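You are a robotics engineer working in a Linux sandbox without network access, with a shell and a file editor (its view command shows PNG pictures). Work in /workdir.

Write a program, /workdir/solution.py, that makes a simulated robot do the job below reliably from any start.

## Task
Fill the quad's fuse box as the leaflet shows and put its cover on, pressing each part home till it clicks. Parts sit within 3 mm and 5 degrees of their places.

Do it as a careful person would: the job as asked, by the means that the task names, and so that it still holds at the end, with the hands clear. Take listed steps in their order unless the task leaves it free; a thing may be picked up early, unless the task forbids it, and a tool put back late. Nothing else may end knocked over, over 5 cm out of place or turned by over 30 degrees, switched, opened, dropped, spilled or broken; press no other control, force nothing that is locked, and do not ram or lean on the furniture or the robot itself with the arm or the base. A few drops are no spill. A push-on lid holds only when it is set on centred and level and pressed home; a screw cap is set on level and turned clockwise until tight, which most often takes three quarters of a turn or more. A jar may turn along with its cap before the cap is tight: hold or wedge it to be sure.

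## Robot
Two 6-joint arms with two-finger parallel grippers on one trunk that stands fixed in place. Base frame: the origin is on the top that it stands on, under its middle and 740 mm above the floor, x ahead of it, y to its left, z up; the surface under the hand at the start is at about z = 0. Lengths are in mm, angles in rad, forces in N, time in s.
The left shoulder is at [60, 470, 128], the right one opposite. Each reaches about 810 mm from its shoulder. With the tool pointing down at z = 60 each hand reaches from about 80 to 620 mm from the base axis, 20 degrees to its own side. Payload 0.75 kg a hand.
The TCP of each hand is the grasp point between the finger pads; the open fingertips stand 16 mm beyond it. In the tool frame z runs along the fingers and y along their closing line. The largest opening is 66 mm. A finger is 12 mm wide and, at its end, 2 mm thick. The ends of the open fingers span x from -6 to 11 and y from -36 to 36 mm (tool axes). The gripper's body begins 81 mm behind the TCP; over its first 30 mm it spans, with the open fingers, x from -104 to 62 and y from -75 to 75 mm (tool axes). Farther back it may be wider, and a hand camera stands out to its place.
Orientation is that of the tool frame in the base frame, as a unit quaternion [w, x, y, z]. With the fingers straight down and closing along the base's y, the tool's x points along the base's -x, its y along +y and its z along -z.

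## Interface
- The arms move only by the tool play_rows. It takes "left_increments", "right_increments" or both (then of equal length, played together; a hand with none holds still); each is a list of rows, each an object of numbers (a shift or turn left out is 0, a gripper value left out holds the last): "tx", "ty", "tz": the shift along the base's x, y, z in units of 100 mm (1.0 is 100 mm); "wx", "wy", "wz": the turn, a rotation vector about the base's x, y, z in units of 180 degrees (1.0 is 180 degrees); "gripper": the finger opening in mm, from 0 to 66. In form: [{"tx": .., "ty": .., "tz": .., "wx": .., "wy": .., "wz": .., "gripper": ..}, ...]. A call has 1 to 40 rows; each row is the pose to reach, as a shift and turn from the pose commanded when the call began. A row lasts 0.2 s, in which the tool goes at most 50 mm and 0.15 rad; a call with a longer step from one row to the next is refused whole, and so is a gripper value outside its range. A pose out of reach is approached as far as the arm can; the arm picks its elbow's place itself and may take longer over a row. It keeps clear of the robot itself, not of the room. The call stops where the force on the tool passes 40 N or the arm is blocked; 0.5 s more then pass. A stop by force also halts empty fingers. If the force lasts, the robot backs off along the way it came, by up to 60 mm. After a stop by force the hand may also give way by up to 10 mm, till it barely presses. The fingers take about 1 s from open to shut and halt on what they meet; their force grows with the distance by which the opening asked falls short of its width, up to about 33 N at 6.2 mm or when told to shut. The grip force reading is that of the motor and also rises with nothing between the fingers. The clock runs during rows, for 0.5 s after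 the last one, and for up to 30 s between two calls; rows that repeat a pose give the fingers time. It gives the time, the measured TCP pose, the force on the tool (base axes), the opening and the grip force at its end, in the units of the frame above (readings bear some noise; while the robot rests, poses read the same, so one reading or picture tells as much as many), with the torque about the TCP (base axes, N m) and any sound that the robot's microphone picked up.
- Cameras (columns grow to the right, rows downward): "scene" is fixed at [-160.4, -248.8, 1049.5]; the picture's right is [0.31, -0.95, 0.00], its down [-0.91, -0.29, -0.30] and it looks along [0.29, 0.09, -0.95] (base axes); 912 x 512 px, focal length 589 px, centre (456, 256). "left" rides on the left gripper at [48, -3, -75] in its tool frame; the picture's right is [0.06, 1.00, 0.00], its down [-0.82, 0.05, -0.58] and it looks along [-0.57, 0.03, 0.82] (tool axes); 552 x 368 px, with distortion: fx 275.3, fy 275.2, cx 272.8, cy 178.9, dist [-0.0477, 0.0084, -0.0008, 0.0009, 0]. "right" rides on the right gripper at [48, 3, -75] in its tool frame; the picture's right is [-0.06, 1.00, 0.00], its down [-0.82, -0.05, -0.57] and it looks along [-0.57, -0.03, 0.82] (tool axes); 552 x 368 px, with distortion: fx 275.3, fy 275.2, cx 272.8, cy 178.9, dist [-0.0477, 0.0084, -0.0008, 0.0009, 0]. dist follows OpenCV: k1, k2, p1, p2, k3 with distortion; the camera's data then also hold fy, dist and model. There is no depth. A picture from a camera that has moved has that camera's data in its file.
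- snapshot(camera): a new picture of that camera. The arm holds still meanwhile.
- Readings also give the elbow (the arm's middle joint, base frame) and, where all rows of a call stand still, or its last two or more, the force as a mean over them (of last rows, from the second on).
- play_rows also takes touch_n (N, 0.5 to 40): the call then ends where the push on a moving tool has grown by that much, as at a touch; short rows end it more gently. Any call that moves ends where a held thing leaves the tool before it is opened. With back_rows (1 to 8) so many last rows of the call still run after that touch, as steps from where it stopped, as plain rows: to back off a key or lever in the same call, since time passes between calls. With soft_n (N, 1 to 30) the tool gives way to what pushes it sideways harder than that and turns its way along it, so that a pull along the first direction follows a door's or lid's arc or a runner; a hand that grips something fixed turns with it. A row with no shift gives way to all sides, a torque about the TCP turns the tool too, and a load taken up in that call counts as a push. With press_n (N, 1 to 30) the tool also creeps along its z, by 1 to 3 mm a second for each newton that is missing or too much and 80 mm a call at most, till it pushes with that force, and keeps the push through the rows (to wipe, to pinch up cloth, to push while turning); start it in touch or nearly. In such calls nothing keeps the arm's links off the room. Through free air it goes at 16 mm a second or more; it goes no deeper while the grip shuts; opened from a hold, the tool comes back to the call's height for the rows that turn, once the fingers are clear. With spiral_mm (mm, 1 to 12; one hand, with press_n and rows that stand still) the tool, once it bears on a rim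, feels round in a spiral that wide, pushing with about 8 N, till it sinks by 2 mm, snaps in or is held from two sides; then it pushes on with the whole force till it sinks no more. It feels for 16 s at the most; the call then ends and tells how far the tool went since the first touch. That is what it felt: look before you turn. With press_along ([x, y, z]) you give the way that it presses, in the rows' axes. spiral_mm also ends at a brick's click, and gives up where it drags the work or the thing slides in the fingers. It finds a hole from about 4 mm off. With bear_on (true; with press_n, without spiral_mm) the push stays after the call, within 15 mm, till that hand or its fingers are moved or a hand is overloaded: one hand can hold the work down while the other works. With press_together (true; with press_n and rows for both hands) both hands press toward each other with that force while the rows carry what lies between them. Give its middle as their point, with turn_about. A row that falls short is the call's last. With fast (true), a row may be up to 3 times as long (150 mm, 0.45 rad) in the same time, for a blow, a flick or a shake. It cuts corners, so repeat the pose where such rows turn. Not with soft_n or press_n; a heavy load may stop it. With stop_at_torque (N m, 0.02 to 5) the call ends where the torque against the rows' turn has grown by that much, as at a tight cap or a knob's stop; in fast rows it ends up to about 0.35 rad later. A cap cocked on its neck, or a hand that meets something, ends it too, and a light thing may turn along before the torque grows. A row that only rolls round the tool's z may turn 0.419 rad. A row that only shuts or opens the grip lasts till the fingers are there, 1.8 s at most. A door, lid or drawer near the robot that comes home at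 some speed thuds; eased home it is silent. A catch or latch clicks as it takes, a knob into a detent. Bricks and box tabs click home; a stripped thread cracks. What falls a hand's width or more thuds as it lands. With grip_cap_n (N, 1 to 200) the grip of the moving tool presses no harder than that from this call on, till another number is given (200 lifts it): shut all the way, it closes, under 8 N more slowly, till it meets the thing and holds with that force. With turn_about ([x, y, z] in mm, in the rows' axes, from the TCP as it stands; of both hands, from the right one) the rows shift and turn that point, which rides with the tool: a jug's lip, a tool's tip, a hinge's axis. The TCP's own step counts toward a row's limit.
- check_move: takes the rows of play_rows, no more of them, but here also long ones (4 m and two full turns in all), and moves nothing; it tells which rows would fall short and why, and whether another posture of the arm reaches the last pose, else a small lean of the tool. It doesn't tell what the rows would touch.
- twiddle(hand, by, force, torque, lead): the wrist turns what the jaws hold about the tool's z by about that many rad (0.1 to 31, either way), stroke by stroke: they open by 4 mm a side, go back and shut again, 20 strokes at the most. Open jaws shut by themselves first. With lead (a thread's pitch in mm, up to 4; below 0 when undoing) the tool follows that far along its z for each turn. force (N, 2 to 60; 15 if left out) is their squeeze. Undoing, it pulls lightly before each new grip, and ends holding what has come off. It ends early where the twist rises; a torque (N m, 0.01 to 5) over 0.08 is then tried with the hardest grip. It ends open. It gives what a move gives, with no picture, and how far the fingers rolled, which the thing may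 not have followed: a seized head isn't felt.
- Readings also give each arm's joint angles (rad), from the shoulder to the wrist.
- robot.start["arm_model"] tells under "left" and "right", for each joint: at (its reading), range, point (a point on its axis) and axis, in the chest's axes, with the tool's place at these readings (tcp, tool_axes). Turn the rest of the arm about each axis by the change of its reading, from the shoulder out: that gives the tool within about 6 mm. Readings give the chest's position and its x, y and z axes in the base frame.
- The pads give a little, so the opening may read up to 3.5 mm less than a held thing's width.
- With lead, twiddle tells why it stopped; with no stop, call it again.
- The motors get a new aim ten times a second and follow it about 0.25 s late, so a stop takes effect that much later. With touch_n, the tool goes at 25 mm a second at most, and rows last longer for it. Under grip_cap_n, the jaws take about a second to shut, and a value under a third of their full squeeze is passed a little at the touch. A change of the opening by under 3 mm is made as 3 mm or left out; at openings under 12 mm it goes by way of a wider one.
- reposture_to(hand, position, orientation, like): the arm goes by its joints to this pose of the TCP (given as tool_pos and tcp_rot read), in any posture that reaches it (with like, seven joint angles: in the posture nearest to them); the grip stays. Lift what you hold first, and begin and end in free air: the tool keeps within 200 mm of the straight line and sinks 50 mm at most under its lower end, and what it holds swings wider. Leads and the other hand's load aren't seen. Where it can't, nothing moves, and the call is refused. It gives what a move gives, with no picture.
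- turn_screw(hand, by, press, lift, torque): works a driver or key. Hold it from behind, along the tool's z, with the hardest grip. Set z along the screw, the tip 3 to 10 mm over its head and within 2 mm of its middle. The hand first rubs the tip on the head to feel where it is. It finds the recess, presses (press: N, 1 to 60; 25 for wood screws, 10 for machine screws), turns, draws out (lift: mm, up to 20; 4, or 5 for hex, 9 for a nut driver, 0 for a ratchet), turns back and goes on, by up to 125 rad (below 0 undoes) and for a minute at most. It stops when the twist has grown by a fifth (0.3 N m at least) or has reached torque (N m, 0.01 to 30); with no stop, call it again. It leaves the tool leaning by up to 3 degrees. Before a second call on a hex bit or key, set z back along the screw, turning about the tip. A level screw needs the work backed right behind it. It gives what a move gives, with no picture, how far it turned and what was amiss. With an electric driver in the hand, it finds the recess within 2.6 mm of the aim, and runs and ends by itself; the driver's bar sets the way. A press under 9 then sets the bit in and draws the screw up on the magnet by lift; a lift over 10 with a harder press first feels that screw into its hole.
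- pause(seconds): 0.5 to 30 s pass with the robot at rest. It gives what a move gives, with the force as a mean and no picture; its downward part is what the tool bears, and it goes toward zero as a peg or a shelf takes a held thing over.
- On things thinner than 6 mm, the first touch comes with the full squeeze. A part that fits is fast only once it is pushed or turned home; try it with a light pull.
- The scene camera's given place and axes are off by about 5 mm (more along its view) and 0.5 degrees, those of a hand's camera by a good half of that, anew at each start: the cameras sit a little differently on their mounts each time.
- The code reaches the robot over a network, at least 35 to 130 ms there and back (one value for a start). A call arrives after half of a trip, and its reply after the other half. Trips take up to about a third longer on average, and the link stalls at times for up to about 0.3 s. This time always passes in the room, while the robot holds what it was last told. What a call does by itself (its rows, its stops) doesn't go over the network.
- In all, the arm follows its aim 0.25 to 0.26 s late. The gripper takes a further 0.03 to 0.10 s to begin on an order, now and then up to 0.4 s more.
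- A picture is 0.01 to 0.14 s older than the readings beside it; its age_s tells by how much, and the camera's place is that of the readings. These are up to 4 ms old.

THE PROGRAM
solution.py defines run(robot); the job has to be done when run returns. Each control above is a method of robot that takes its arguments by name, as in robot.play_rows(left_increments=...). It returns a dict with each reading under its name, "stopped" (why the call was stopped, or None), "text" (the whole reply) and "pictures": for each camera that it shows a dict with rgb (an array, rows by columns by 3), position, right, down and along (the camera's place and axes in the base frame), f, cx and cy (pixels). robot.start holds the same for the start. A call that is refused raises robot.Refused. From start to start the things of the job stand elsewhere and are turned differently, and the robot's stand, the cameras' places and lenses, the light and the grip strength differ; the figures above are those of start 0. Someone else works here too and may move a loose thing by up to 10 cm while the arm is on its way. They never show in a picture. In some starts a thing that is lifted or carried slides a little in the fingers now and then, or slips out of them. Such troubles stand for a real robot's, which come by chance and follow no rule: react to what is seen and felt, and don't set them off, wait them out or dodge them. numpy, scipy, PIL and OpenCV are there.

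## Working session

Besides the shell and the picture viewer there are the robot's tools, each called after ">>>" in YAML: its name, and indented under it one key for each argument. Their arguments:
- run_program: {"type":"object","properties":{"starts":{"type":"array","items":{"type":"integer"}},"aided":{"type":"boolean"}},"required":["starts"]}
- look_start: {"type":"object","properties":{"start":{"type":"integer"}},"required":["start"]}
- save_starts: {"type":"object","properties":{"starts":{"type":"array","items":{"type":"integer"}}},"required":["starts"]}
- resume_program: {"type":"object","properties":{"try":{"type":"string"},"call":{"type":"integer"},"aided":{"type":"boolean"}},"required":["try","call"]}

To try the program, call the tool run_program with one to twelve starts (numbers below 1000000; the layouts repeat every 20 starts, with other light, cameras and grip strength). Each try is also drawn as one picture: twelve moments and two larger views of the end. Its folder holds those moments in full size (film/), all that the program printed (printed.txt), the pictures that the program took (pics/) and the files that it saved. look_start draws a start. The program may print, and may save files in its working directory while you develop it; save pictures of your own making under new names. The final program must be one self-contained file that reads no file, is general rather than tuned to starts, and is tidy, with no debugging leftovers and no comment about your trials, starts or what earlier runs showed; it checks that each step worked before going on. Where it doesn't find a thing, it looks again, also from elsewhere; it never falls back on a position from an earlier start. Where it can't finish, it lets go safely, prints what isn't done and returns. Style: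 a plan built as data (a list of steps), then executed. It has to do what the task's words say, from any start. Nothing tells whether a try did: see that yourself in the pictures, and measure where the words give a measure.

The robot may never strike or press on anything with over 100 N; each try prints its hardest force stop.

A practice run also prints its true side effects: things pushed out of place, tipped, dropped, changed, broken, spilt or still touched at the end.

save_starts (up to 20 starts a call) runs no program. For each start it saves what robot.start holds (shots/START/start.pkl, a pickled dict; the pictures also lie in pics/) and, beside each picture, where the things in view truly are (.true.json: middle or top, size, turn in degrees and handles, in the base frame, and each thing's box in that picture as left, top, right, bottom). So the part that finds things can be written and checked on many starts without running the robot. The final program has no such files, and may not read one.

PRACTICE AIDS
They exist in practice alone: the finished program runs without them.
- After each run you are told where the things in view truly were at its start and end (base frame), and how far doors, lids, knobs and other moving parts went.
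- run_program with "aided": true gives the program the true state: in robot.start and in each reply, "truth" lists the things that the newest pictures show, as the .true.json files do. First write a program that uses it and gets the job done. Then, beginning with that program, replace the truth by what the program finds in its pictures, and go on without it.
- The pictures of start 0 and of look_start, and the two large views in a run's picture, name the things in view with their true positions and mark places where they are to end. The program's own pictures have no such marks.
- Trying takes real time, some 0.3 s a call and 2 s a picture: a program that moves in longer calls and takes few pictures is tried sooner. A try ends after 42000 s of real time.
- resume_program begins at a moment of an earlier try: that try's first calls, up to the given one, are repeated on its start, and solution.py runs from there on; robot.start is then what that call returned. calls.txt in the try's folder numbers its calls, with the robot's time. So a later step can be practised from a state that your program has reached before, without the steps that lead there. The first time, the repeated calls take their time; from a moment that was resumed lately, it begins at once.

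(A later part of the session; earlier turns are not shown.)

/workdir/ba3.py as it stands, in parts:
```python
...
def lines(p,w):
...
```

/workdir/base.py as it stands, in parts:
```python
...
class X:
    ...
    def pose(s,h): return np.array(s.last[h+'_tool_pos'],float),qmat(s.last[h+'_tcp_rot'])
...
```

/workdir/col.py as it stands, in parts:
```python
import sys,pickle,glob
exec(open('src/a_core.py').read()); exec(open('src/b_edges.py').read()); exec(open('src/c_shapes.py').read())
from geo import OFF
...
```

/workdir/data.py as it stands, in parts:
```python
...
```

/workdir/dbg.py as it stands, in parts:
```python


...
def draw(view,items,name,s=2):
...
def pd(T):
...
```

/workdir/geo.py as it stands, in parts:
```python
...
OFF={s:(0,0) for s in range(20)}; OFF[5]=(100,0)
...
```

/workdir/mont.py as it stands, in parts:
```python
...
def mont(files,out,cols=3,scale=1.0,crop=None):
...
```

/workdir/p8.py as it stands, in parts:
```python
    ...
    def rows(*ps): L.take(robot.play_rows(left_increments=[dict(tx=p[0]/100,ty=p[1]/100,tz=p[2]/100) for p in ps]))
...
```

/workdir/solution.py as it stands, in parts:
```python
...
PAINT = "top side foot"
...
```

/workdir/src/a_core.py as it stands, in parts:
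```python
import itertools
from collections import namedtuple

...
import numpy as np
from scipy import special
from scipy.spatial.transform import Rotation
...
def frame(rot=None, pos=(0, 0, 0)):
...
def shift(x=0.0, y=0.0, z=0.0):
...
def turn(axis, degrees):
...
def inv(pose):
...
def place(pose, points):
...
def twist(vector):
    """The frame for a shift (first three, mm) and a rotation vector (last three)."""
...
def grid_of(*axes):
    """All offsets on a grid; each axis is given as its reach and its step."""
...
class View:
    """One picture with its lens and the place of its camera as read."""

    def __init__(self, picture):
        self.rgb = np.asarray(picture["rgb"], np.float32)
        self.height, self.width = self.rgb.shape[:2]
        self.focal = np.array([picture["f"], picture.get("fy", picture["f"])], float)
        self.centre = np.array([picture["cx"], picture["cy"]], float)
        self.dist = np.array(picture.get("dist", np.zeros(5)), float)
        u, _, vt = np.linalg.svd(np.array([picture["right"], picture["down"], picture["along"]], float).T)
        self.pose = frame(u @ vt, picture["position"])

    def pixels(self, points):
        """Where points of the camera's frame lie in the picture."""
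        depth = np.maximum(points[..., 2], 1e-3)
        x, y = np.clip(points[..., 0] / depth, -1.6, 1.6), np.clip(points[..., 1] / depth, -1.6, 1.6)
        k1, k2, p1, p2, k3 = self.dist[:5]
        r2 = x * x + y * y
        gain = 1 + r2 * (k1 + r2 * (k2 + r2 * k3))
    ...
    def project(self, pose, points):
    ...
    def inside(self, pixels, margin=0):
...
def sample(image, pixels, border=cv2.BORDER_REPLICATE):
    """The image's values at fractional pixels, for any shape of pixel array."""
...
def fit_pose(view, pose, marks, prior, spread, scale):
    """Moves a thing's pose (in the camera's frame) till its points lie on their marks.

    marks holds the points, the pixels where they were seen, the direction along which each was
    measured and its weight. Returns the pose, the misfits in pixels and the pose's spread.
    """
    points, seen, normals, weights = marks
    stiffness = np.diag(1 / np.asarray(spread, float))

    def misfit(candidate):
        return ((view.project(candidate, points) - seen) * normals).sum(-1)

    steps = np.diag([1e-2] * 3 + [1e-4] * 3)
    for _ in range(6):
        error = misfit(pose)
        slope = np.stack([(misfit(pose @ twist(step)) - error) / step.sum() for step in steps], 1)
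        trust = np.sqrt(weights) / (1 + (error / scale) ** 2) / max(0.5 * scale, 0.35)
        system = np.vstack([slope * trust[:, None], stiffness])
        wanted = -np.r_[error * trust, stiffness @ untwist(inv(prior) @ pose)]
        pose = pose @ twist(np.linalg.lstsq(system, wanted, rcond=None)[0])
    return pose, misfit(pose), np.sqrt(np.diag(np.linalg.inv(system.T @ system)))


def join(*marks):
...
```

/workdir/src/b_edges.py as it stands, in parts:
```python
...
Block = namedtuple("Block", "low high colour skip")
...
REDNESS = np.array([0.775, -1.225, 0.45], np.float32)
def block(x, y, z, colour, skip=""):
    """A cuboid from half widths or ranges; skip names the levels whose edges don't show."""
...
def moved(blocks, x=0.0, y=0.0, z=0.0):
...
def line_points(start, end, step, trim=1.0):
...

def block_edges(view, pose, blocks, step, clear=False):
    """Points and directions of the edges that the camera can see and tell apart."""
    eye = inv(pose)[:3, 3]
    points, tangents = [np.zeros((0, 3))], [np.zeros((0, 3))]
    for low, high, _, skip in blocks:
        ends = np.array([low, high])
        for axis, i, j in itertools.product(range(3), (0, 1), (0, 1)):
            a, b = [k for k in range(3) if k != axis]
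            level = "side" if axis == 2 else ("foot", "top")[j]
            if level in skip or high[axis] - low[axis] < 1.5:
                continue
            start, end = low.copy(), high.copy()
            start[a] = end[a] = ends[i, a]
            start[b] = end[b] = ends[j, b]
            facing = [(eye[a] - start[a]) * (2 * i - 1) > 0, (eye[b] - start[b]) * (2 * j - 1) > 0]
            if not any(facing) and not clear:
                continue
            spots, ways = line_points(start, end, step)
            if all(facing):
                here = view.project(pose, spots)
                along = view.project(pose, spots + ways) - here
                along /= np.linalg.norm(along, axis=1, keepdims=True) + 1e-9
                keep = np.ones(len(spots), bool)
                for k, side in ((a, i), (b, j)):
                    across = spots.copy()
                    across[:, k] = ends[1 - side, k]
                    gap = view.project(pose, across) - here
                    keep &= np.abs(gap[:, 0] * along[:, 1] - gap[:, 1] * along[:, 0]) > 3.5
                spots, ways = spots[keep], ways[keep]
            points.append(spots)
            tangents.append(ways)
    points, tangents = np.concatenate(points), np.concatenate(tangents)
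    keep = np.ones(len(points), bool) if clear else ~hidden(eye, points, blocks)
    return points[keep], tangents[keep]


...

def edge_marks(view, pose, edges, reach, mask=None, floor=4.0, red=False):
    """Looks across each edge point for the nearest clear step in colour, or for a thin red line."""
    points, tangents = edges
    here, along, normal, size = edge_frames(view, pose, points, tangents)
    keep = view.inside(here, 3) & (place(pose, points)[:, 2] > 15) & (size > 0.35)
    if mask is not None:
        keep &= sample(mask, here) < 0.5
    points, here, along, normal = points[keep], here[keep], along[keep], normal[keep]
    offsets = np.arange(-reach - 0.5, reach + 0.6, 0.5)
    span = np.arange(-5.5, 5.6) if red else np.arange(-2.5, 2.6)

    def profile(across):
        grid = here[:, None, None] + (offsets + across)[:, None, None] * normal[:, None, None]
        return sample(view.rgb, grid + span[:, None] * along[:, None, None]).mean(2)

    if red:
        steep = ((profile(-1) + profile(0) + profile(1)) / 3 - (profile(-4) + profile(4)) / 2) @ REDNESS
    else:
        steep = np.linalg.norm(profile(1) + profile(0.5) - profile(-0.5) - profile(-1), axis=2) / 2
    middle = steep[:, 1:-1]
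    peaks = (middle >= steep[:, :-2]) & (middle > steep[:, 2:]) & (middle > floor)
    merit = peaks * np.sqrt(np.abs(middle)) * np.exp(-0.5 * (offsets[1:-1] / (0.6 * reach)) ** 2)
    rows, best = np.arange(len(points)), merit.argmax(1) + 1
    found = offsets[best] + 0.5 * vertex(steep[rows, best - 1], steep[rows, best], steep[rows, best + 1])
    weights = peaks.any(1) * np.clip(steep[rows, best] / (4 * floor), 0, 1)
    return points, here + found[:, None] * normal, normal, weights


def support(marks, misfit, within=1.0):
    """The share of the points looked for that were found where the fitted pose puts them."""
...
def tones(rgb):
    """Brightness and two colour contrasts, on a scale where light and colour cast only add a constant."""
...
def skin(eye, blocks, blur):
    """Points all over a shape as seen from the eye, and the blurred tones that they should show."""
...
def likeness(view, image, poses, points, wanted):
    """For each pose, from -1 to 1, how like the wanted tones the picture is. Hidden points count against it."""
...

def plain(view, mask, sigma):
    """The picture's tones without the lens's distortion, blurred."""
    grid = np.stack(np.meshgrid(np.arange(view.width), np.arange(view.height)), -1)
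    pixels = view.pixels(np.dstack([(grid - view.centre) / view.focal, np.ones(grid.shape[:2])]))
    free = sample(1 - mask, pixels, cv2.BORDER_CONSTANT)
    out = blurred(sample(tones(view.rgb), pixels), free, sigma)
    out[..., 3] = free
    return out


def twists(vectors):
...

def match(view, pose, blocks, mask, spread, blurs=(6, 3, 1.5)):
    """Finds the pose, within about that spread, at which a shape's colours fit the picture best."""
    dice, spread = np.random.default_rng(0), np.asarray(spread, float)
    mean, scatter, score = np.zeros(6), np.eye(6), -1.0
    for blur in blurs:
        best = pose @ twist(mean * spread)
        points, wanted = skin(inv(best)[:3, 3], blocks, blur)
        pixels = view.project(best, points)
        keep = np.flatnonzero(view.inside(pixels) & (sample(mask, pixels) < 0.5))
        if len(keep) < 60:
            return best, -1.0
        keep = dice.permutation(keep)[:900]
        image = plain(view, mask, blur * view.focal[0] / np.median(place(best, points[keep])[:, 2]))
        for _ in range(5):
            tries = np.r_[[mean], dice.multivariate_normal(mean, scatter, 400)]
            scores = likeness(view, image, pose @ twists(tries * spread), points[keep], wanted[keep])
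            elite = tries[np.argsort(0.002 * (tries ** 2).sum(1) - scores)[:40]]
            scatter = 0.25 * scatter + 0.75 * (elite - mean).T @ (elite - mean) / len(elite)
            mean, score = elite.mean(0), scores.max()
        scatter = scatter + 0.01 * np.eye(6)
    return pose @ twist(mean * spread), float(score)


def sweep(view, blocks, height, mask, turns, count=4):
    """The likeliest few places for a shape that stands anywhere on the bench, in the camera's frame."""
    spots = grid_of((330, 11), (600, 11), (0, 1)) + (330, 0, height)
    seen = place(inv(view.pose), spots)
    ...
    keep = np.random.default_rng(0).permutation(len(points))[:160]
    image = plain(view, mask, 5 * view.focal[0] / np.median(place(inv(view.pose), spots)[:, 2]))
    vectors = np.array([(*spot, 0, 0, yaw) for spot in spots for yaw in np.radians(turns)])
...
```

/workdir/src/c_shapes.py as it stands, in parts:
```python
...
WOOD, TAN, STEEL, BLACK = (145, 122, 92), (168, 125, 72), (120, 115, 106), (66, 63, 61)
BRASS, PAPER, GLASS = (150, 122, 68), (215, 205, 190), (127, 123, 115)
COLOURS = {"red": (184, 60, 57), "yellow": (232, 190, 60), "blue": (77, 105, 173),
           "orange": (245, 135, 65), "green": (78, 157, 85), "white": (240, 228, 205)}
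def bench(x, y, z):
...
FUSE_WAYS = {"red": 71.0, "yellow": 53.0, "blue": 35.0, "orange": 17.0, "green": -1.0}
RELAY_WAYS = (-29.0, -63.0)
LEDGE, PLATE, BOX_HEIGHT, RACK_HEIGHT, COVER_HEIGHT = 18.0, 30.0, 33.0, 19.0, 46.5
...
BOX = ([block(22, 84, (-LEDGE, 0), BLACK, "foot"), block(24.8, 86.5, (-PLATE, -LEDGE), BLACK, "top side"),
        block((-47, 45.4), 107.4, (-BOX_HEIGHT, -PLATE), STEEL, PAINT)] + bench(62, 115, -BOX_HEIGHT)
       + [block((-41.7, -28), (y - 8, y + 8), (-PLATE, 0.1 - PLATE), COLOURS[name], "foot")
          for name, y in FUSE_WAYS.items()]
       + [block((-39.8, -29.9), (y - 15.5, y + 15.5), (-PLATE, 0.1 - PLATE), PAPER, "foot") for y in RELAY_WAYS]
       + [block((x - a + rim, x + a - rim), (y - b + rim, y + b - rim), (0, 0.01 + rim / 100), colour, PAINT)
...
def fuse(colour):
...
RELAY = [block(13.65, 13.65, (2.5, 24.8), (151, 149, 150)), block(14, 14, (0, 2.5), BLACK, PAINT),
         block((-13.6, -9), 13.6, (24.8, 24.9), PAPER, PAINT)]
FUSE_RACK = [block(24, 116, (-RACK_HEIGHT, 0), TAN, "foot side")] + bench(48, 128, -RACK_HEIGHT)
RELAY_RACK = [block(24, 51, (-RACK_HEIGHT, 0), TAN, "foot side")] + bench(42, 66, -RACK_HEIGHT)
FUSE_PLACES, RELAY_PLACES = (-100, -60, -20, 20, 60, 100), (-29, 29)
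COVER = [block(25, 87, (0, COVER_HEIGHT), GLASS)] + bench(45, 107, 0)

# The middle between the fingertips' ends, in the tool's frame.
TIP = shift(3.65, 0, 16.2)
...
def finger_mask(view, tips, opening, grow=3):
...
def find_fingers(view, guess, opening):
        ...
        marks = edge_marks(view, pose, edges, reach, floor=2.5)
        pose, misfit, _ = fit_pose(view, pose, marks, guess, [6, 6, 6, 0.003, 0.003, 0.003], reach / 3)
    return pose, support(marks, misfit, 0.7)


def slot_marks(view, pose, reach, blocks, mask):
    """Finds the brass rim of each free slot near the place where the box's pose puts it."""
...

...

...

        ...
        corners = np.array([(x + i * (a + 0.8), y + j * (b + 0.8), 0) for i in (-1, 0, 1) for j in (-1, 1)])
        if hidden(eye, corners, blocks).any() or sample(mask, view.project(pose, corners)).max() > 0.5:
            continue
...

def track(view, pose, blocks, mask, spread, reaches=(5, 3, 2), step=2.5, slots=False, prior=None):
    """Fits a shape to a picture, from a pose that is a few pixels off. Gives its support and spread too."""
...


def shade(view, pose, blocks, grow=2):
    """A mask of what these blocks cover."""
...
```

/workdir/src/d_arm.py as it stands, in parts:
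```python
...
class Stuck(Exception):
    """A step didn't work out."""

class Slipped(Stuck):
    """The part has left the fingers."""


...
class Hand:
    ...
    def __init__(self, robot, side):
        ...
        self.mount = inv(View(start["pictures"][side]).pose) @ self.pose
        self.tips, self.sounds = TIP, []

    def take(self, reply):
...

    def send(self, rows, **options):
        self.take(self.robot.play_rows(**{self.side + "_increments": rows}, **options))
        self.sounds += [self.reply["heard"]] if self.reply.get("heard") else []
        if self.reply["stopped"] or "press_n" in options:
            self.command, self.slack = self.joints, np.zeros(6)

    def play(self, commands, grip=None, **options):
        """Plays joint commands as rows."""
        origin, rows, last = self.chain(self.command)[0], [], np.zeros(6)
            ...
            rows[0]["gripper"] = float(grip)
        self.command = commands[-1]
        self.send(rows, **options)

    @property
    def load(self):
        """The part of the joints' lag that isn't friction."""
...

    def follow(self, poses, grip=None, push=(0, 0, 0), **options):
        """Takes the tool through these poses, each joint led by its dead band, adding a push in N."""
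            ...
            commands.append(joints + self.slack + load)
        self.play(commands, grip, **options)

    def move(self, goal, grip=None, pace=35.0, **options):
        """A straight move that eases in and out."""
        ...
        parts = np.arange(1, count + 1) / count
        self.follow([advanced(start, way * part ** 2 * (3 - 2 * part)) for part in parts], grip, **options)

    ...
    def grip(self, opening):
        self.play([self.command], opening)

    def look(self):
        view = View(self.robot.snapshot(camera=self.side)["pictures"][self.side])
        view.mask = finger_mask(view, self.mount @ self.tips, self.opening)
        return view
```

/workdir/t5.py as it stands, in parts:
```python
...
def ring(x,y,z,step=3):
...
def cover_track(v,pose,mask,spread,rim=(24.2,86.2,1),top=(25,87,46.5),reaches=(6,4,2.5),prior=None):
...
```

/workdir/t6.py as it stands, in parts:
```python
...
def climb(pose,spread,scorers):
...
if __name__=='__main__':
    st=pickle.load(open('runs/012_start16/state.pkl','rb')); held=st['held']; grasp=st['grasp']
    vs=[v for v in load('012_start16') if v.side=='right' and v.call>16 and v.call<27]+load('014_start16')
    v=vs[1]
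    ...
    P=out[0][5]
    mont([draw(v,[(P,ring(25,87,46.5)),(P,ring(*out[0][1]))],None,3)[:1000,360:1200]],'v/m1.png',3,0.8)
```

```bash
cd /workdir; cat > t8.py <<'E'
from t6 import *
st=pickle.load(open('runs/012_start16/state.pkl','rb')); held=st['held']; grasp=st['grasp']; box=st['box'][1]['right']
vs=[v for v in load('012_start16') if v.side=='right' and v.call>20 and v.call<27]+load('014_start16')
RIM=(25.3,88,2)
H=inv(grasp)@shift(0.6,-5.3,6.6)@turn('x',-4.6)@turn('z',-.4)
parts=[b for c,y in FUSE_WAYS.items() for b in moved(fuse(COLOURS[c]),y=y)]+[b for y in RELAY_WAYS for b in moved(RELAY,y=y)]
shape=BOX[:1]+parts
ims=[]
import copy
for v in vs[:-3]:
    glare=cv2.dilate((v.rgb.min(2)>200).astype(np.float32),np.ones((9,9),np.uint8))
    P,s1,s2,d,_=cover_track(v,v.tool@H,glare,(.5,2,1,.1,.01,.01),RIM,reaches=(6,4,2.5))
    line=f'{v.call} {pd(grasp@inv(v.tool)@P).round(1)} {s1:.2f} {s2:.2f}'
    if v is not vs[0]:
        mask=np.maximum(glare,1-shade(v,P,[block(19,84,(46,46.5),None)],0))
        w=copy.copy(v); m=np.median(v.rgb[mask<.5],0); w.rgb=np.clip((v.rgb-m)*2.5+m*.8,0,255).astype(np.float32)
        G=inv(v.pose)@box
        B,sc=match(w,G,shape,mask,(4,6,6,.03,.02,.02),(3,1.5))
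        B,sup,d=track(w,B,shape,mask,(4,4,4,.03,.02,.02),reaches=(4,3,2),step=2,prior=G)
        t=[t for t in v.truth if 'cover' in t['name']][0]
        line+=f' | box {pd(inv(G)@B).round(1)} {sc:.2f} {sup:.2f} | rel {pd(shift(z=18)@inv(B)@P).round(1)} true {np.subtract(t["centre"],(278,-150,38.25))} {t["yaw"]+90} {t["tilt"]}'
        ims.append(draw(w,[(P,ring(25,87,46.5)),(P,ring(*RIM)),(B,shape)],None)[:660,240:800])
    print(' '.join(line.split()))
mont([ims[0],ims[1],ims[-1]],'v/m1.png',3,0.9)
E
python t8.py
```

```text
22 [ 0.5 -5.1 6.6 -4.6 -0.1 -0.4] 0.81 1.00
25 [ 0.5 -4.6 6.5 -4.7 -0.1 -0.4] 0.91 0.98 | box [-1. 2.5 3.6 0.4 1.3 0. ] 0.84 0.56 | rel [ 1.9 -8.4 72.8 -0.7 -1.7 -0.2] true [ 3. -10. 78.75] 0.0 0
24 [ 0.6 3.3 6.2 -6.2 0.4 -0.2] 0.65 0.33 | box [-0.9 2.5 0. -1.6 -0.1 0.1] 0.83 0.49 | rel [-0.9 7. 17.4 -0.2 0.5 1.1] true [-1. -1. 24.75] 0.0 1
35 [-0.3 1.9 3.9 -5.4 1.8 -1.3] 0.81 0.44 | box [-0.6 2.5 -0.3 -1.7 0. 0.1] 0.83 0.58 | rel [-1. 8.3 15.3 0.6 1.4 -0. ] true [ 0. 2. 24.75] 0.0 2
47 [ 0.3 -10.5 8. -2.7 0.4 -1.3] 0.48 0.46 | box [-0.9 0.5 -1.6 -0.2 0.1 -0.1] 0.82 0.73 | rel [ 0.1 -0.8 19.9 2.1 0.1 0.1] true [ 0. 4. 25.75] 0.0 3
62 [ 1.5 -7.4 8.8 -5. -0.8 -0.4] 0.57 0.38 | box [-0.7 1.9 -0.5 -2.4 0. 0.2] 0.82 0.49 | rel [ 0.5 -4.9 18.8 2.2 -0.9 0.8] true [ 0. -2. 24.75] 1.0 3
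73 [ 1.4 -6.1 8.6 -3.8 -0.7 -1. ] 0.55 0.34 | box [-0.8 3.9 -1.8 0. -0.1 -0. ] 0.82 0.62 | rel [ 2.5 -3.7 21.5 0.8 -0.9 -0.1] true [ 2. -1. 25.75] 0.0 5
85 [ 0.6 -0.6 5. -2.7 -0.4 0.2] 0.85 0.27 | box [-1.6 2.6 -1.8 -1.7 1.7 -0.1] 0.84 0.57 | rel [-2.6 2.9 17.5 3. -2.4 1.2] true [-3. 0. 24.75] 0.0 1
98 [-0.3 -9.5 8.5 -5.2 -0.9 -0.8] 0.71 0.52 | box [-0.7 2. -0.8 -2.3 0.2 0.2] 0.84 0.55 | rel [-1.1 -5.9 18.6 1.4 -1.4 1.9] true [ 0. -1. 24.75] 2.0 1
107 [-0.1 -1.9 7.7 -4.7 -0.1 -0.8] 0.69 0.52 | box [-0.8 2.3 -0.3 -2.5 -0. 0.2] 0.82 0.53 | rel [-1.1 2.1 19.1 2.2 -0.3 0.7] true [ 0. 0. 25.75] 1.0 0
115 [ 1.4 -6.8 7.8 -3.8 -1.7 0.9] 0.50 0.33 | box [-1.1 3. -1.3 0.7 0.1 -0.1] 0.82 0.57 | rel [ 1.2 -3.6 5.6 -0.1 -2. 1.9] true [ 0. 0. 11.75] 0.0 1
125 [-0.6 -9. 7.7 -4.7 0.6 -0.8] 0.59 0.46 | box [-0.8 3.3 -1.5 0.1 0.4 -0.2] 0.82 0.51 | rel [-0.9 -6.3 -3.8 -0.4 -0.3 0.4] true [0. 0. 1.75] 0.0 0
```

View /workdir/v/m1.png

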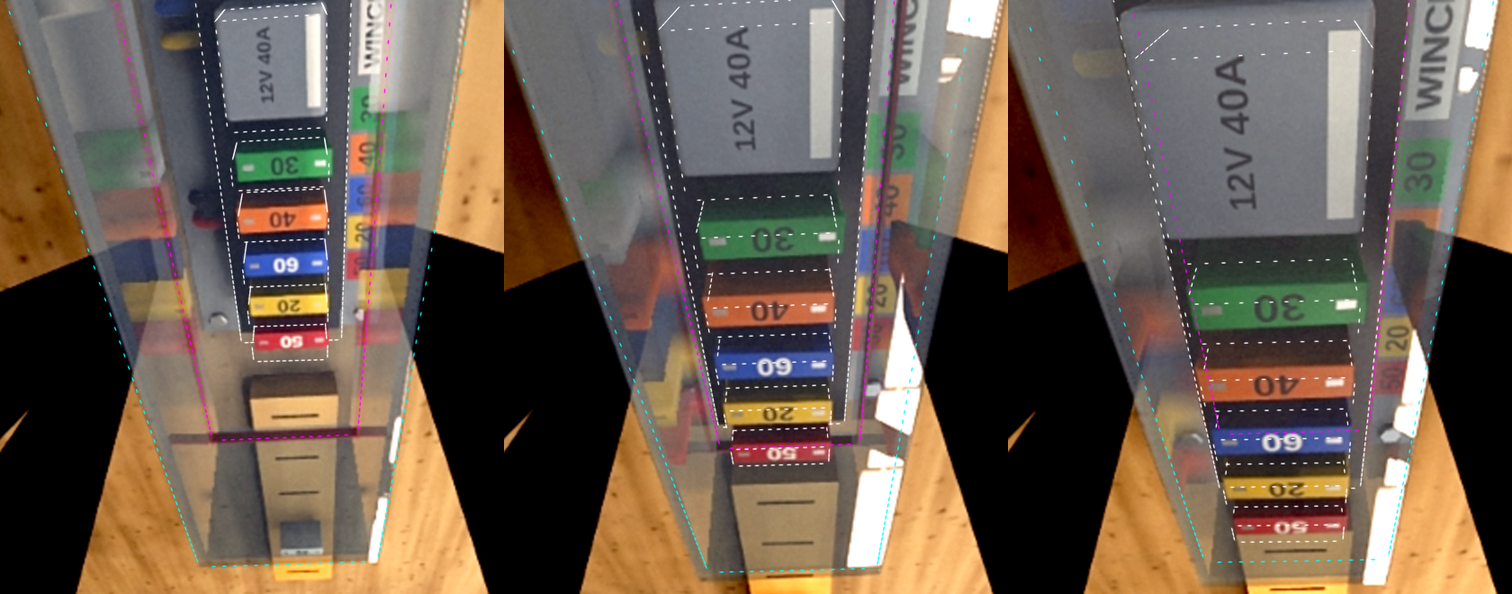

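```bash
cd /workdir; python - <<'E'
s=open('t8.py').read()
s=s.replace("shape=BOX[:1]+parts","""def tops(body):
    b=max(body[:1],key=lambda b:b.high[2]); return [b._replace(low=np.r_[b.low[:2],b.high[2]-0.4],skip='foot side'),b._replace(low=np.r_[b.low[:2]+.3,0],high=b.high-(.3,.3,.4),colour=tuple(.35*np.array(b.colour)+.65*np.array(BLACK)),skip=PAINT)]
shape=[BOX[0]._replace(skip=PAINT)]+[b for c,y in FUSE_WAYS.items() for b in moved(tops(fuse(COLOURS[c])),y=y)]+[b for y in RELAY_WAYS for b in moved(tops(RELAY)+RELAY[2:],y=y)]""")
s=s.replace("P,s1,s2,d,_=cover_track(v,v.tool@H,glare,(.5,2,1,.1,.01,.01),RIM,reaches=(6,4,2.5))","P,s1,s2=v.tool@H,0,0")
s=s.replace("mont([ims[0],ims[1],ims[-1]]","mont([ims[0],ims[1],ims[-1]]")
open('t8.py','w').write(s)
E
python t8.py
```

```text
22 [ 0.6 -5.3 6.6 -4.6 -0. -0.4] 0.00 0.00
25 [ 0.6 -5.3 6.6 -4.6 -0. -0.4] 0.00 0.00 | box [-0.7 -0.2 1.2 -1.2 0.1 0.5] 0.86 0.84 | rel [ 2.7 -7.9 75.1 0.9 -0.5 -0.7] true [ 3. -10. 78.75] 0.0 0
24 [ 0.6 -5.3 6.6 -4.6 -0. -0.4] 0.00 0.00 | box [-0.9 -1. 0.2 -0.9 -0.2 0.3] 0.90 0.81 | rel [-0.7 1.9 16.8 0.6 0.2 0.7] true [-1. -1. 24.75] 0.0 1
35 [ 0.6 -5.3 6.6 -4.6 -0. -0.4] 0.00 0.00 | box [-0.3 1.4 -3. 0.7 0.7 0.9] 0.91 0.83 | rel [-0.3 1.9 19.9 -0.9 -1.2 -0. ] true [ 0. 2. 24.75] 0.0 2
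47 [ 0.6 -5.3 6.6 -4.6 -0. -0.4] 0.00 0.00 | box [-0.8 -1. 0.1 -0.9 0. 0.4] 0.90 0.81 | rel [ 0.1 6.1 17.3 0.9 -0.3 0.5] true [ 0. 4. 25.75] 0.0 3
62 [ 0.6 -5.3 6.6 -4.6 -0. -0.4] 0.00 0.00 | box [-0.7 -1.3 -0. -0.8 -0.1 0.3] 0.91 0.81 | rel [-0.4 0.7 16.4 1. -0. 0.8] true [ 0. -2. 24.75] 1.0 3
73 [ 0.6 -5.3 6.6 -4.6 -0. -0.4] 0.00 0.00 | box [-0.4 1.5 -3.2 0.7 0.7 0.9] 0.90 0.85 | rel [ 1.2 -0.2 21. -0.7 -1. -0.3] true [ 2. -1. 25.75] 0.0 5
85 [ 0.6 -5.3 6.6 -4.6 -0. -0.4] 0.00 0.00 | box [-1. -0.6 -0.2 -0.7 -0.1 0.3] 0.90 0.82 | rel [-3.1 1.3 17.1 0.1 -0.3 0.2] true [-3. 0. 24.75] 0.0 1
98 [ 0.6 -5.3 6.6 -4.6 -0. -0.4] 0.00 0.00 | box [-0.5 -0.9 0.1 -0.9 -0.2 0.3] 0.91 0.81 | rel [-0.5 1.5 16.4 0.6 -0.1 2.3] true [ 0. -1. 24.75] 2.0 1
107 [ 0.6 -5.3 6.6 -4.6 -0. -0.4] 0.00 0.00 | box [-0.5 1.2 -2.7 0.6 0.7 0.9] 0.90 0.85 | rel [-0.6 -0.1 20. -0.8 -0.9 0.5] true [ 0. 0. 25.75] 1.0 0
115 [ 0.6 -5.3 6.6 -4.6 -0. -0.4] 0.00 0.00 | box [-0.9 -1. -0.3 -0.8 -0.1 0.3] 0.90 0.82 | rel [ 0.1 2.3 3.5 0.5 -0.1 0.4] true [ 0. 0. 11.75] 0.0 1
125 [ 0.6 -5.3 6.6 -4.6 -0. -0.4] 0.00 0.00 | box [-0.7 -0.7 -1. -0.4 -0. 0.3] 0.91 0.76 | rel [ 0. 1.8 -5.1 0.3 -0.5 0.3] true [0. 0. 1.75] 0.0 0
```

View /workdir/v/m1.png

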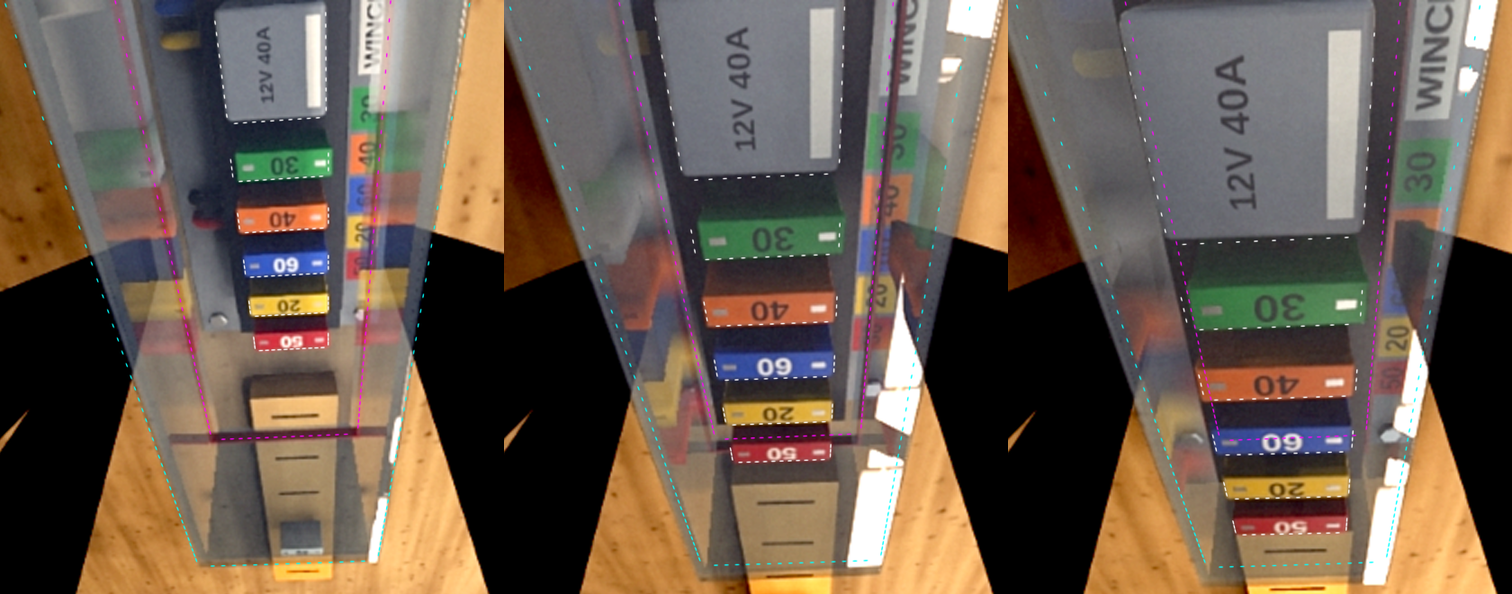

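```bash
cd /workdir; cat > t9.py <<'E'
from data import *
import multiprocessing as mp
cv2.setNumThreads(1)
def upright(pose, height):
    return shift(pose[0, 3], pose[1, 3], height) @ turn("z", np.degrees(np.arctan2(pose[1, 0], pose[0, 0])))
TH={'box':(BOX,33,range(-180,180,12)),'rack':(FUSE_RACK+[b for y in FUSE_PLACES for b in moved(fuse(None),y=y)],19,range(-90,90,10)),
    'relays':(RELAY_RACK+[b for y in RELAY_PLACES for b in moved(RELAY,y=y)],19,range(-90,90,15)),'cover':(COVER,0,range(-90,90,10))}
def job(s):
    vs=load(f'006_start{s}'); o=OFF[s]; out=[]
    c=[t for v in vs for t in (v.truth or []) if 'cover' in t['name']][0]
    true={'box':np.add((128,-100),o),'rack':np.add((128,160),o),'relays':np.add((103,-310),o),'cover':np.array(c['centre'][:2])}
    far=[v for v in vs if v.side=='scene' or v.pose[2,3]>330]
    if s==1: out.append(str([(v.call,v.side,v.pose[:3,3].round()) for v in far]))
    for name,(shape,h,turns) in TH.items():
        line=f'{s:2d} {name:6s}'
        for v in far:
            good=bad=0
            for P in sweep(v,shape,h,v.mask,turns,3):
                P,sc=match(v,P,shape,v.mask,(6,6,6,.04,.04,.08),(5,2.5)); W=v.pose@P
                if np.linalg.norm(W[:2,3]-true[name])<45: good=max(good,sc)
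                else: bad=max(bad,sc)
            line+=f' | {good*100:3.0f} {bad*100:3.0f}'
        out.append(line)
    return out
if __name__=='__main__':
    t=time.time()
    with mp.Pool(2) as p: R=sum(p.map(job,(1,2,3,4,5,6,7,8,9,11,14,16)),[])
    print(R[0]); print('\n'.join(sorted(R[1:],key=lambda l:l[3:9]))); print(time.time()-t)
E
OMP_NUM_THREADS=1 OPENBLAS_NUM_THREADS=1 python t9.py
```

```text
[(2, 'scene', array([-339.,   10., 1370.])), (5, 'left', array([218., 274., 416.])), (8, 'left', array([217.,  96., 404.])), (23, 'left', array([251., 465., 382.])), (26, 'right', array([ 217., -274.,  414.])), (27, 'right', array([ 217., -274.,  414.]))]
 1 box    |   0  39 |  87   0 |  83  54 |  85  83 |  60   0 |  48  48
 2 box    |  92   0 |  85  47 |  83  48 |  86  40 |  75  59 |  75  60
 3 box    |  75  62 |  89  48 |  84  56 |  85  49 |   0  60 |   0  61
 4 box    |  92  48 |  83   0 |  83  51 |   0  83 |  78  57 |  75  57
 5 box    |  91  61 |  85  38 |  86  60 |  75  65 |  86  57 |  86  56
 6 box    |  91  50 |  81   0 |  81  56 |  83  56 |  77  51 |  77  52
 7 box    |  84  55 |  85  53 |  84  55 |   0  85 |  72  49 |  75  47
 8 box    |  91  50 |  84  48 |  84  58 |   0  73 |  71  58 |  68  58
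 9 box    |  92  51 |  87  48 |  84  63 |  88  33 |  62  62 |  63  62
11 box    |  92  43 |  87  39 |  89   0 |  74  38 |  90  55 |  91  55
14 box    |   0  55 |  89  52 |  87   0 |  59  86 |  91  60 |  89  62
16 box    |  92  53 |  90  52 |  89  51 |  82  21 |  91   0 |  90   0
 1 cover  |  83   0 |   0  60 |  80  80 |   0  71 |  79  57 |  85  56
 2 cover  |  86   0 |   0  72 |  87  83 |  78  79 |  93  77 |  92  75
 3 cover  |   0  66 |   0  66 |  81  78 |  78  78 |  83   0 |  83   0
 4 cover  |  87  56 |  46  67 |  84   0 |   0  81 |  94   0 |  92   0
 5 cover  |  65  47 |   0  59 |  80  67 |   0  10 |  67  31 |  66  30
 6 cover  |   0  71 |  79  76 |  83   0 |   0  75 |  90   0 |  90   0
 7 cover  |  81   0 |  75  77 |  85  83 |   0  77 |  90  79 |  91  80
 8 cover  |   0  53 |   0  55 |  86   0 |   0  79 |  91   0 |  91   0
 9 cover  |  81  39 |   0  58 |  81  66 |   0  42 |  83  73 |  83  64
11 cover  |  83  40 |   0  74 |  81  78 |  69  77 |  72  48 |  72  50
14 cover  |  78   0 |   0  55 |  74   0 |   0  64 |   0  41 |   0  40
16 cover  |  56  62 |   0  56 |  76  39 |   0  11 |  75  34 |  73  34
 1 rack   |  35  57 |  55  29 |   0  40 |   0  59 |  67  21 |  67  23
 2 rack   |  76  47 |  68  36 |   0  40 |   0  56 |  46  52 |  73  49
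 3 rack   |   0  44 |  66  46 |   0  37 |   0  31 |  76  45 |  78  41
 4 rack   |  80  53 |  69  41 |   0  44 |   0  43 |   0  52 |   0  47
 5 rack   |  77  55 |  72  60 |   0  50 |   0  57 |   0  41 |   0  36
 6 rack   |  52  36 |  69  34 |   0  51 |   0  45 |   0  56 |   0  55
 7 rack   |  81  34 |  63  55 |   0  45 |   0  63 |  49  44 |  47  43
 8 rack   |  49  21 |   0  58 |   0  54 |   0  67 |   0  54 |   0  55
 9 rack   |  79  59 |  62  28 |   0  56 |   0  58 |  69  61 |  70  58
11 rack   |  82  29 |  78  28 |  59  49 |   0  62 |   0  38 |   0  37
14 rack   |  75  40 |  74  28 |  59  43 |   0  41 |  74  35 |  45  39
16 rack   |  77  35 |  74   0 |   0  65 |   0  63 |   0  43 |   0  41
 1 relays |  82  46 |   0  36 |   0  59 |   0  27 |  82  47 |  81  46
 2 relays |  75   0 |   0  35 |   0  70 |   0  33 |  83  51 |  85  47
 3 relays |   0  39 |   0  34 |   0  59 |  81  24 |  83  41 |  85  41
 4 relays |  78  50 |   0  32 |   0  67 |   0  84 |  84  46 |  83  47
 5 relays |  87  64 |   0  44 |   0  50 |   0  57 |  82   0 |  81   0
 6 relays |  46  43 |   0  38 |   0  54 |   0  41 |  83  43 |  83  42
 7 relays |  69  38 |   0  45 |   0  56 |   0  32 |  83  44 |  83  44
 8 relays |  77  35 |   0  39 |  44  54 |   0  78 |  80  50 |  80  50
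 9 relays |  84   0 |   0  32 |   0  46 |   0  34 |  78  50 |  76  50
11 relays |  89  56 |   0  37 |   0  62 |  82  40 |  83  47 |  84  44
14 relays |  51   0 |   0  27 |  57  39 |   0  50 |  81  45 |  78  43
16 relays |  88  43 |   0  43 |  45  61 |   0  41 |  79  57 |  80  55
194.12962889671326
```

```bash
cd /workdir; python - <<'E'
s=open('src/b_edges.py').read()
a=s.index("def match("); b=s.index("def sweep")
s=s[:a]+'''def climb(pose, spread, blurs, scorer_for):
    """Searches about that spread round a pose for the best score, from coarse to fine."""
    dice, spread = np.random.default_rng(0), np.asarray(spread, float)
    mean, scatter, score = np.zeros(6), np.eye(6), -1.0
    for blur in blurs:
        scorer = scorer_for(pose @ twist(mean * spread), blur)
        if scorer is None:
            return pose, -1.0
        for _ in range(5):
            tries = np.r_[[mean], dice.multivariate_normal(mean, scatter, 450)]
            scores = scorer(pose @ twists(tries * spread))
            elite = tries[np.argsort(0.002 * (tries ** 2).sum(1) - scores)[:40]]
            scatter = 0.25 * scatter + 0.75 * (elite - mean).T @ (elite - mean) / len(elite)
            mean, score = elite.mean(0), scores.max()
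        scatter = scatter + 0.007 * np.eye(6)
    return pose @ twist(mean * spread), float(score)


def colour_scorer(view, pose, blocks, blur):
    """A function that scores poses near this one by a shape's colours, if enough of it is in view."""
    points, wanted = skin(inv(pose)[:3, 3], blocks, blur)
    pixels = view.project(pose, points)
    keep = np.flatnonzero(view.inside(pixels) & (sample(view.mask, pixels) < 0.5))
    if len(keep) < 60:
        return None
    keep = np.random.default_rng(0).permutation(keep)[:900]
    image = plain(view, blur * view.focal[0] / max(np.median(place(pose, points[keep])[:, 2]), 40))
    return lambda poses: likeness(view, image, poses, points[keep], wanted[keep])


def match(view, pose, blocks, spread, blurs=(6, 3, 1.5)):
    """Finds the pose, within about that spread, at which a shape's colours fit the picture best."""
    return climb(pose, spread, blurs, lambda best, blur: colour_scorer(view, best, blocks, blur))


def fitness(view, pose, blocks):
    scorer = colour_scorer(view, pose, blocks, 2)
    return float(scorer(pose[None])[0]) if scorer else -1.0


'''+s[b:]
s=s.replace("def plain(view, mask, sigma):","def plain(view, sigma):").replace("sample(1 - mask, pixels","sample(1 - view.mask, pixels")
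s=s.replace("def sweep(view, blocks, height, mask, turns, count=4):","def sweep(view, blocks, height, turns, count=3):").replace("plain(view, mask, 5 *","plain(view, 5 *")
s=s.replace("def edge_marks(view, pose, edges, reach, mask=None, floor=4.0, red=False):","def edge_marks(view, pose, edges, reach, floor=4.0, red=False):")
s=s.replace('''(size > 0.35)
    if mask is not None:
        keep &= sample(mask, here) < 0.5
''','''(size > 0.35) & (sample(view.mask, here) < 0.5)
''')
s=s.replace("def block_edges(view, pose, blocks, step, clear=False):","def block_edges(view, pose, blocks, step):").replace("if not any(facing) and not clear:","if not any(facing):").replace("np.ones(len(points), bool) if clear else ~hidden","~hidden")
s=s.replace('''def block_edges(''','''def ring(x, y, z):
    """Points and directions round a level rectangle."""
    corners = np.array([(x, y, z), (-x, y, z), (-x, -y, z), (x, -y, z)], float)
    return join(*[line_points(corners[i], corners[i - 1], 3 if i % 2 == 0 else 2, 2.5) for i in range(4)])


def block_edges(''')
open('src/b_edges.py','w').write(s)

s=open('src/a_core.py').read()
s=s.replace("import itertools\n","import copy\nimport itertools\n")
s=s.replace('''    """One picture with its lens and the place of its camera as read."""''','''    """One picture with its lens, the place of its camera as read, and a mask of what to ignore."""''')
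s=s.replace('''        self.pose = frame(u @ vt, picture["position"])
''','''        self.pose = frame(u @ vt, picture["position"])
        self.mask = np.zeros((self.height, self.width), np.float32)

    def without(self, mask):
        other = copy.copy(self)
        other.mask = np.maximum(self.mask, mask)
        return other
''')
open('src/a_core.py','w').write(s)

s=open('src/c_shapes.py').read()
s=s.replace("def slot_marks(view, pose, reach, blocks, mask):","def slot_marks(view, pose, reach, blocks):").replace("sample(mask, view.project(pose, corners))","sample(view.mask, view.project(pose, corners))")
a=s.index("def track("); b=s.index("def shade")
s=s[:a]+'''def track(view, pose, prior, spread, blocks, floor=4.0, slots=False):
    """Fits a shape's edges to a picture, from a pose that is a few pixels off. Gives their support too."""
    for reach in (5, 3, 2):
        marks = edge_marks(view, pose, block_edges(view, pose, blocks, 2.2), reach, floor)
        if slots:
            marks = join(marks, slot_marks(view, pose, reach, blocks))
        pose, misfit = fit_pose(view, pose, marks, prior, spread, reach / 3)
    return pose, support(marks, misfit)


def glare(view):
    """A mask of the spots where the clear cover mirrors a lamp."""
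    light = view.rgb.min(2)
    return cv2.dilate((light > max(205, 1.7 * np.median(light))).astype(np.float32), np.ones((9, 9), np.uint8))


def match_rim(view, pose, spread):
    """Finds the pose, within about that spread, that puts the cover's red rim on thin red lines."""
    red = view.rgb @ REDNESS
    ridge = np.clip((cv2.GaussianBlur(red, (0, 0), 1.5) - cv2.GaussianBlur(red, (0, 0), 5)) * 60 / view.rgb.mean(), 0, 1)

    def scorer_for(best, blur):
        pixels = view.project(best, RIM[0])
        points = RIM[0][view.inside(pixels, 8) & (sample(view.mask, pixels) < 0.5)]
        image = cv2.GaussianBlur(ridge, (0, 0), blur) * max(1, blur / 2)
        if len(points) < 20:
            return None
        return lambda poses: sample(image, view.pixels(points @ poses[:, :3, :3].transpose(0, 2, 1) + poses[:, None, :3, 3]),
                                    cv2.BORDER_CONSTANT).mean(1)

    return climb(pose, spread, (7, 4, 1.5), scorer_for)[0]


def track_cover(view, pose, prior, spread, rim=True):
    """Fits the cover by its top's edges and its rim; the support is that of the worse of the two."""
    view = view.without(glare(view))
    for reach in (5, 4, 2.5):
        sets = [edge_marks(view, pose, CROWN, reach, 1.8)] + [edge_marks(view, pose, RIM, reach, 0.6, True)] * rim
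        pose, misfit = fit_pose(view, pose, join(*sets), prior, spread, reach / 3)
    return pose, min(map(support, sets, np.split(misfit, [len(sets[0][0])])))


def through_cover(view, pose):
    """The picture of what lies under the cover, with its haze taken out."""
    clear = view.without(np.maximum(glare(view), 1 - shade(view, pose, [block(20, 84, (46, COVER_HEIGHT), None)], 0)))
    haze = np.median(view.rgb[clear.mask < 0.5], 0) if clear.mask.min() < 0.5 else 0
    clear.rgb = np.clip((view.rgb - haze) * 2.5 + 0.8 * haze, 0, 255).astype(np.float32)
    return clear


def read_colours(view, pose):
    """Tells which fuse stands at each place of the rack, if all are in view."""
    spots = grid_of((9, 1.5), (2, 1), (0, 1)) + np.array([(0, y, 21.4) for y in FUSE_PLACES])[:, None]
    pixels = view.project(pose, spots)
    if not view.inside(pixels).all() or sample(view.mask, pixels).max() > 0.5:
        return None
    seen, known = tones(np.median(sample(view.rgb, pixels), 1)), tones(list(COLOURS.values()))
    cost = (((seen - seen.mean(0))[:, None] - (known - known.mean(0))) ** 2).sum(2)
    return {FUSE_PLACES[i]: list(COLOURS)[j] for i, j in zip(*optimize.linear_sum_assignment(cost))}


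'''+s[b:]
s=s.replace('''FUSE_RACK = [''','''

def seated(body):
    """A part among others in the box: its top is lit and its sides lie in the shade."""
    low, high, colour, _ = body[0]
    dark = tuple(0.35 * np.array(colour) + 0.65 * np.array(BLACK))
    return [Block(low * (1, 1, 0), high, dark, "foot side"),
            Block(np.r_[low[:2], high[2]], high + (0, 0, 0.01), colour, PAINT)] + body[2:]


FUSE_RACK = [''')
s=s.replace("COVER = [block(25, 87, (0, COVER_HEIGHT), GLASS)] + bench(45, 107, 0)","COVER = [block(25, 87, (0, COVER_HEIGHT), GLASS)]\nCROWN, RIM = ring(25, 87, COVER_HEIGHT), ring(25.3, 88, 2)")
s=s.replace("pose, misfit, _ = fit_pose(view, pose, marks, guess","pose, misfit = fit_pose(view, pose, marks, guess")
open('src/c_shapes.py','w').write(s)
s=open('src/a_core.py').read()
s=s.replace("from scipy import special","from scipy import optimize, special")
s=s.replace("Returns the pose, the misfits in pixels and the pose's spread.","Returns the pose and the misfits in pixels.")
s=s.replace("return pose, misfit(pose), np.sqrt(np.diag(np.linalg.inv(system.T @ system)))","return pose, misfit(pose)")
open('src/a_core.py','w').write(s)

s=open('src/d_arm.py').read()
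s=s.replace('''class Slipped(Stuck):
    """The part has left the fingers."""
''','''class Slipped(Stuck):
    """The part has left the fingers."""
''')
s=s.replace("        self.tips, self.sounds = TIP, []\n","        self.tips, self.sounds, self.least_opening, self.touching = TIP, [], 0.0, False\n")
s=s.replace('''    def send(self, rows, **options):
        self.take(self.robot.play_rows(**{self.side + "_increments": rows}, **options))
        self.sounds += [self.reply["heard"]] if self.reply.get("heard") else []
        if self.reply["stopped"] or "press_n" in options:
            self.command, self.slack = self.joints, np.zeros(6)

    def play(self, commands, grip=None, **options):
        """Plays joint commands as rows."""''','''    def play(self, commands, grip=None):
        """Plays joint commands as rows; a stop is a fault unless a touch is expected."""''')
s=s.replace('''        self.command = commands[-1]
        self.send(rows, **options)
''','''        self.take(self.robot.play_rows(**{self.side + "_increments": rows}))
        self.command, stopped = commands[-1], self.reply["stopped"]
        self.sounds += [self.reply["heard"]] if self.reply.get("heard") else []
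        if stopped:
            self.command, self.slack = self.joints, np.zeros(6)
        if self.opening < self.least_opening:
            self.least_opening = 0.0
            raise Slipped("it slipped out of the fingers")
        if stopped and not self.touching:
            raise Stuck(stopped)
''')
s=s.replace("push=(0, 0, 0), **options):","push=(0, 0, 0)):").replace("self.play(commands, grip, **options)","self.play(commands, grip)").replace("pace=35.0, **options):","pace=35.0):").replace("for part in parts], grip, **options)","for part in parts], grip)")
s=s.replace('''        self.play([self.command], opening)
''','''        self.least_opening = 0.0
        self.play([self.command], opening)
''')
s=s.replace('''        view = View(self.robot.snapshot(camera=self.side)["pictures"][self.side])
        view.mask = finger_mask(view, self.mount @ self.tips, self.opening)
        return view''','''        return View(self.robot.snapshot(camera=self.side)["pictures"][self.side])

    def fingers(self, view):
        return finger_mask(view, self.mount @ self.tips, self.opening)''')
open('src/d_arm.py','w').write(s)
E
python - <<'E'
import pickle
s,log=pickle.load(open('/workdir/runs/010_start16/log.pkl','rb'))
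print([r['text'] for n,k,r in log if n=='check_move'][0]); print([ (r.get('heard'),r['text'][-200:]) for n,k,r in log if r.get('heard')][0])
print(set(str(r.get('stopped'))[:150] for n,k,r in log))
E
```

```text
left hand would fall short: row 2, 3 (row 2: the arm is stretched; short by 19.0 mm and 0.0 rad; no clear posture reaches the last pose from here)
('snap', ".8, 423.0]\nleft joints allow a turn about the tool's z of: [2.618, -3.491]\nchest position: [-0.0, -0.0, 128.0]\nchest axes: [[1.0, 0.0, 0.0002], [0.0, 1.0, -0.0001], [-0.0002, 0.0001, 1.0]]\nheard: snap")
{'None', 'stopped in row 5 (right hand): it sank and bears again, or is held from two sides; the commanded pose is now the measured one', 'stopped in row 5 (left hand): it sank and bears again, or is held from two sides; the commanded pose is now the measured one'}
```

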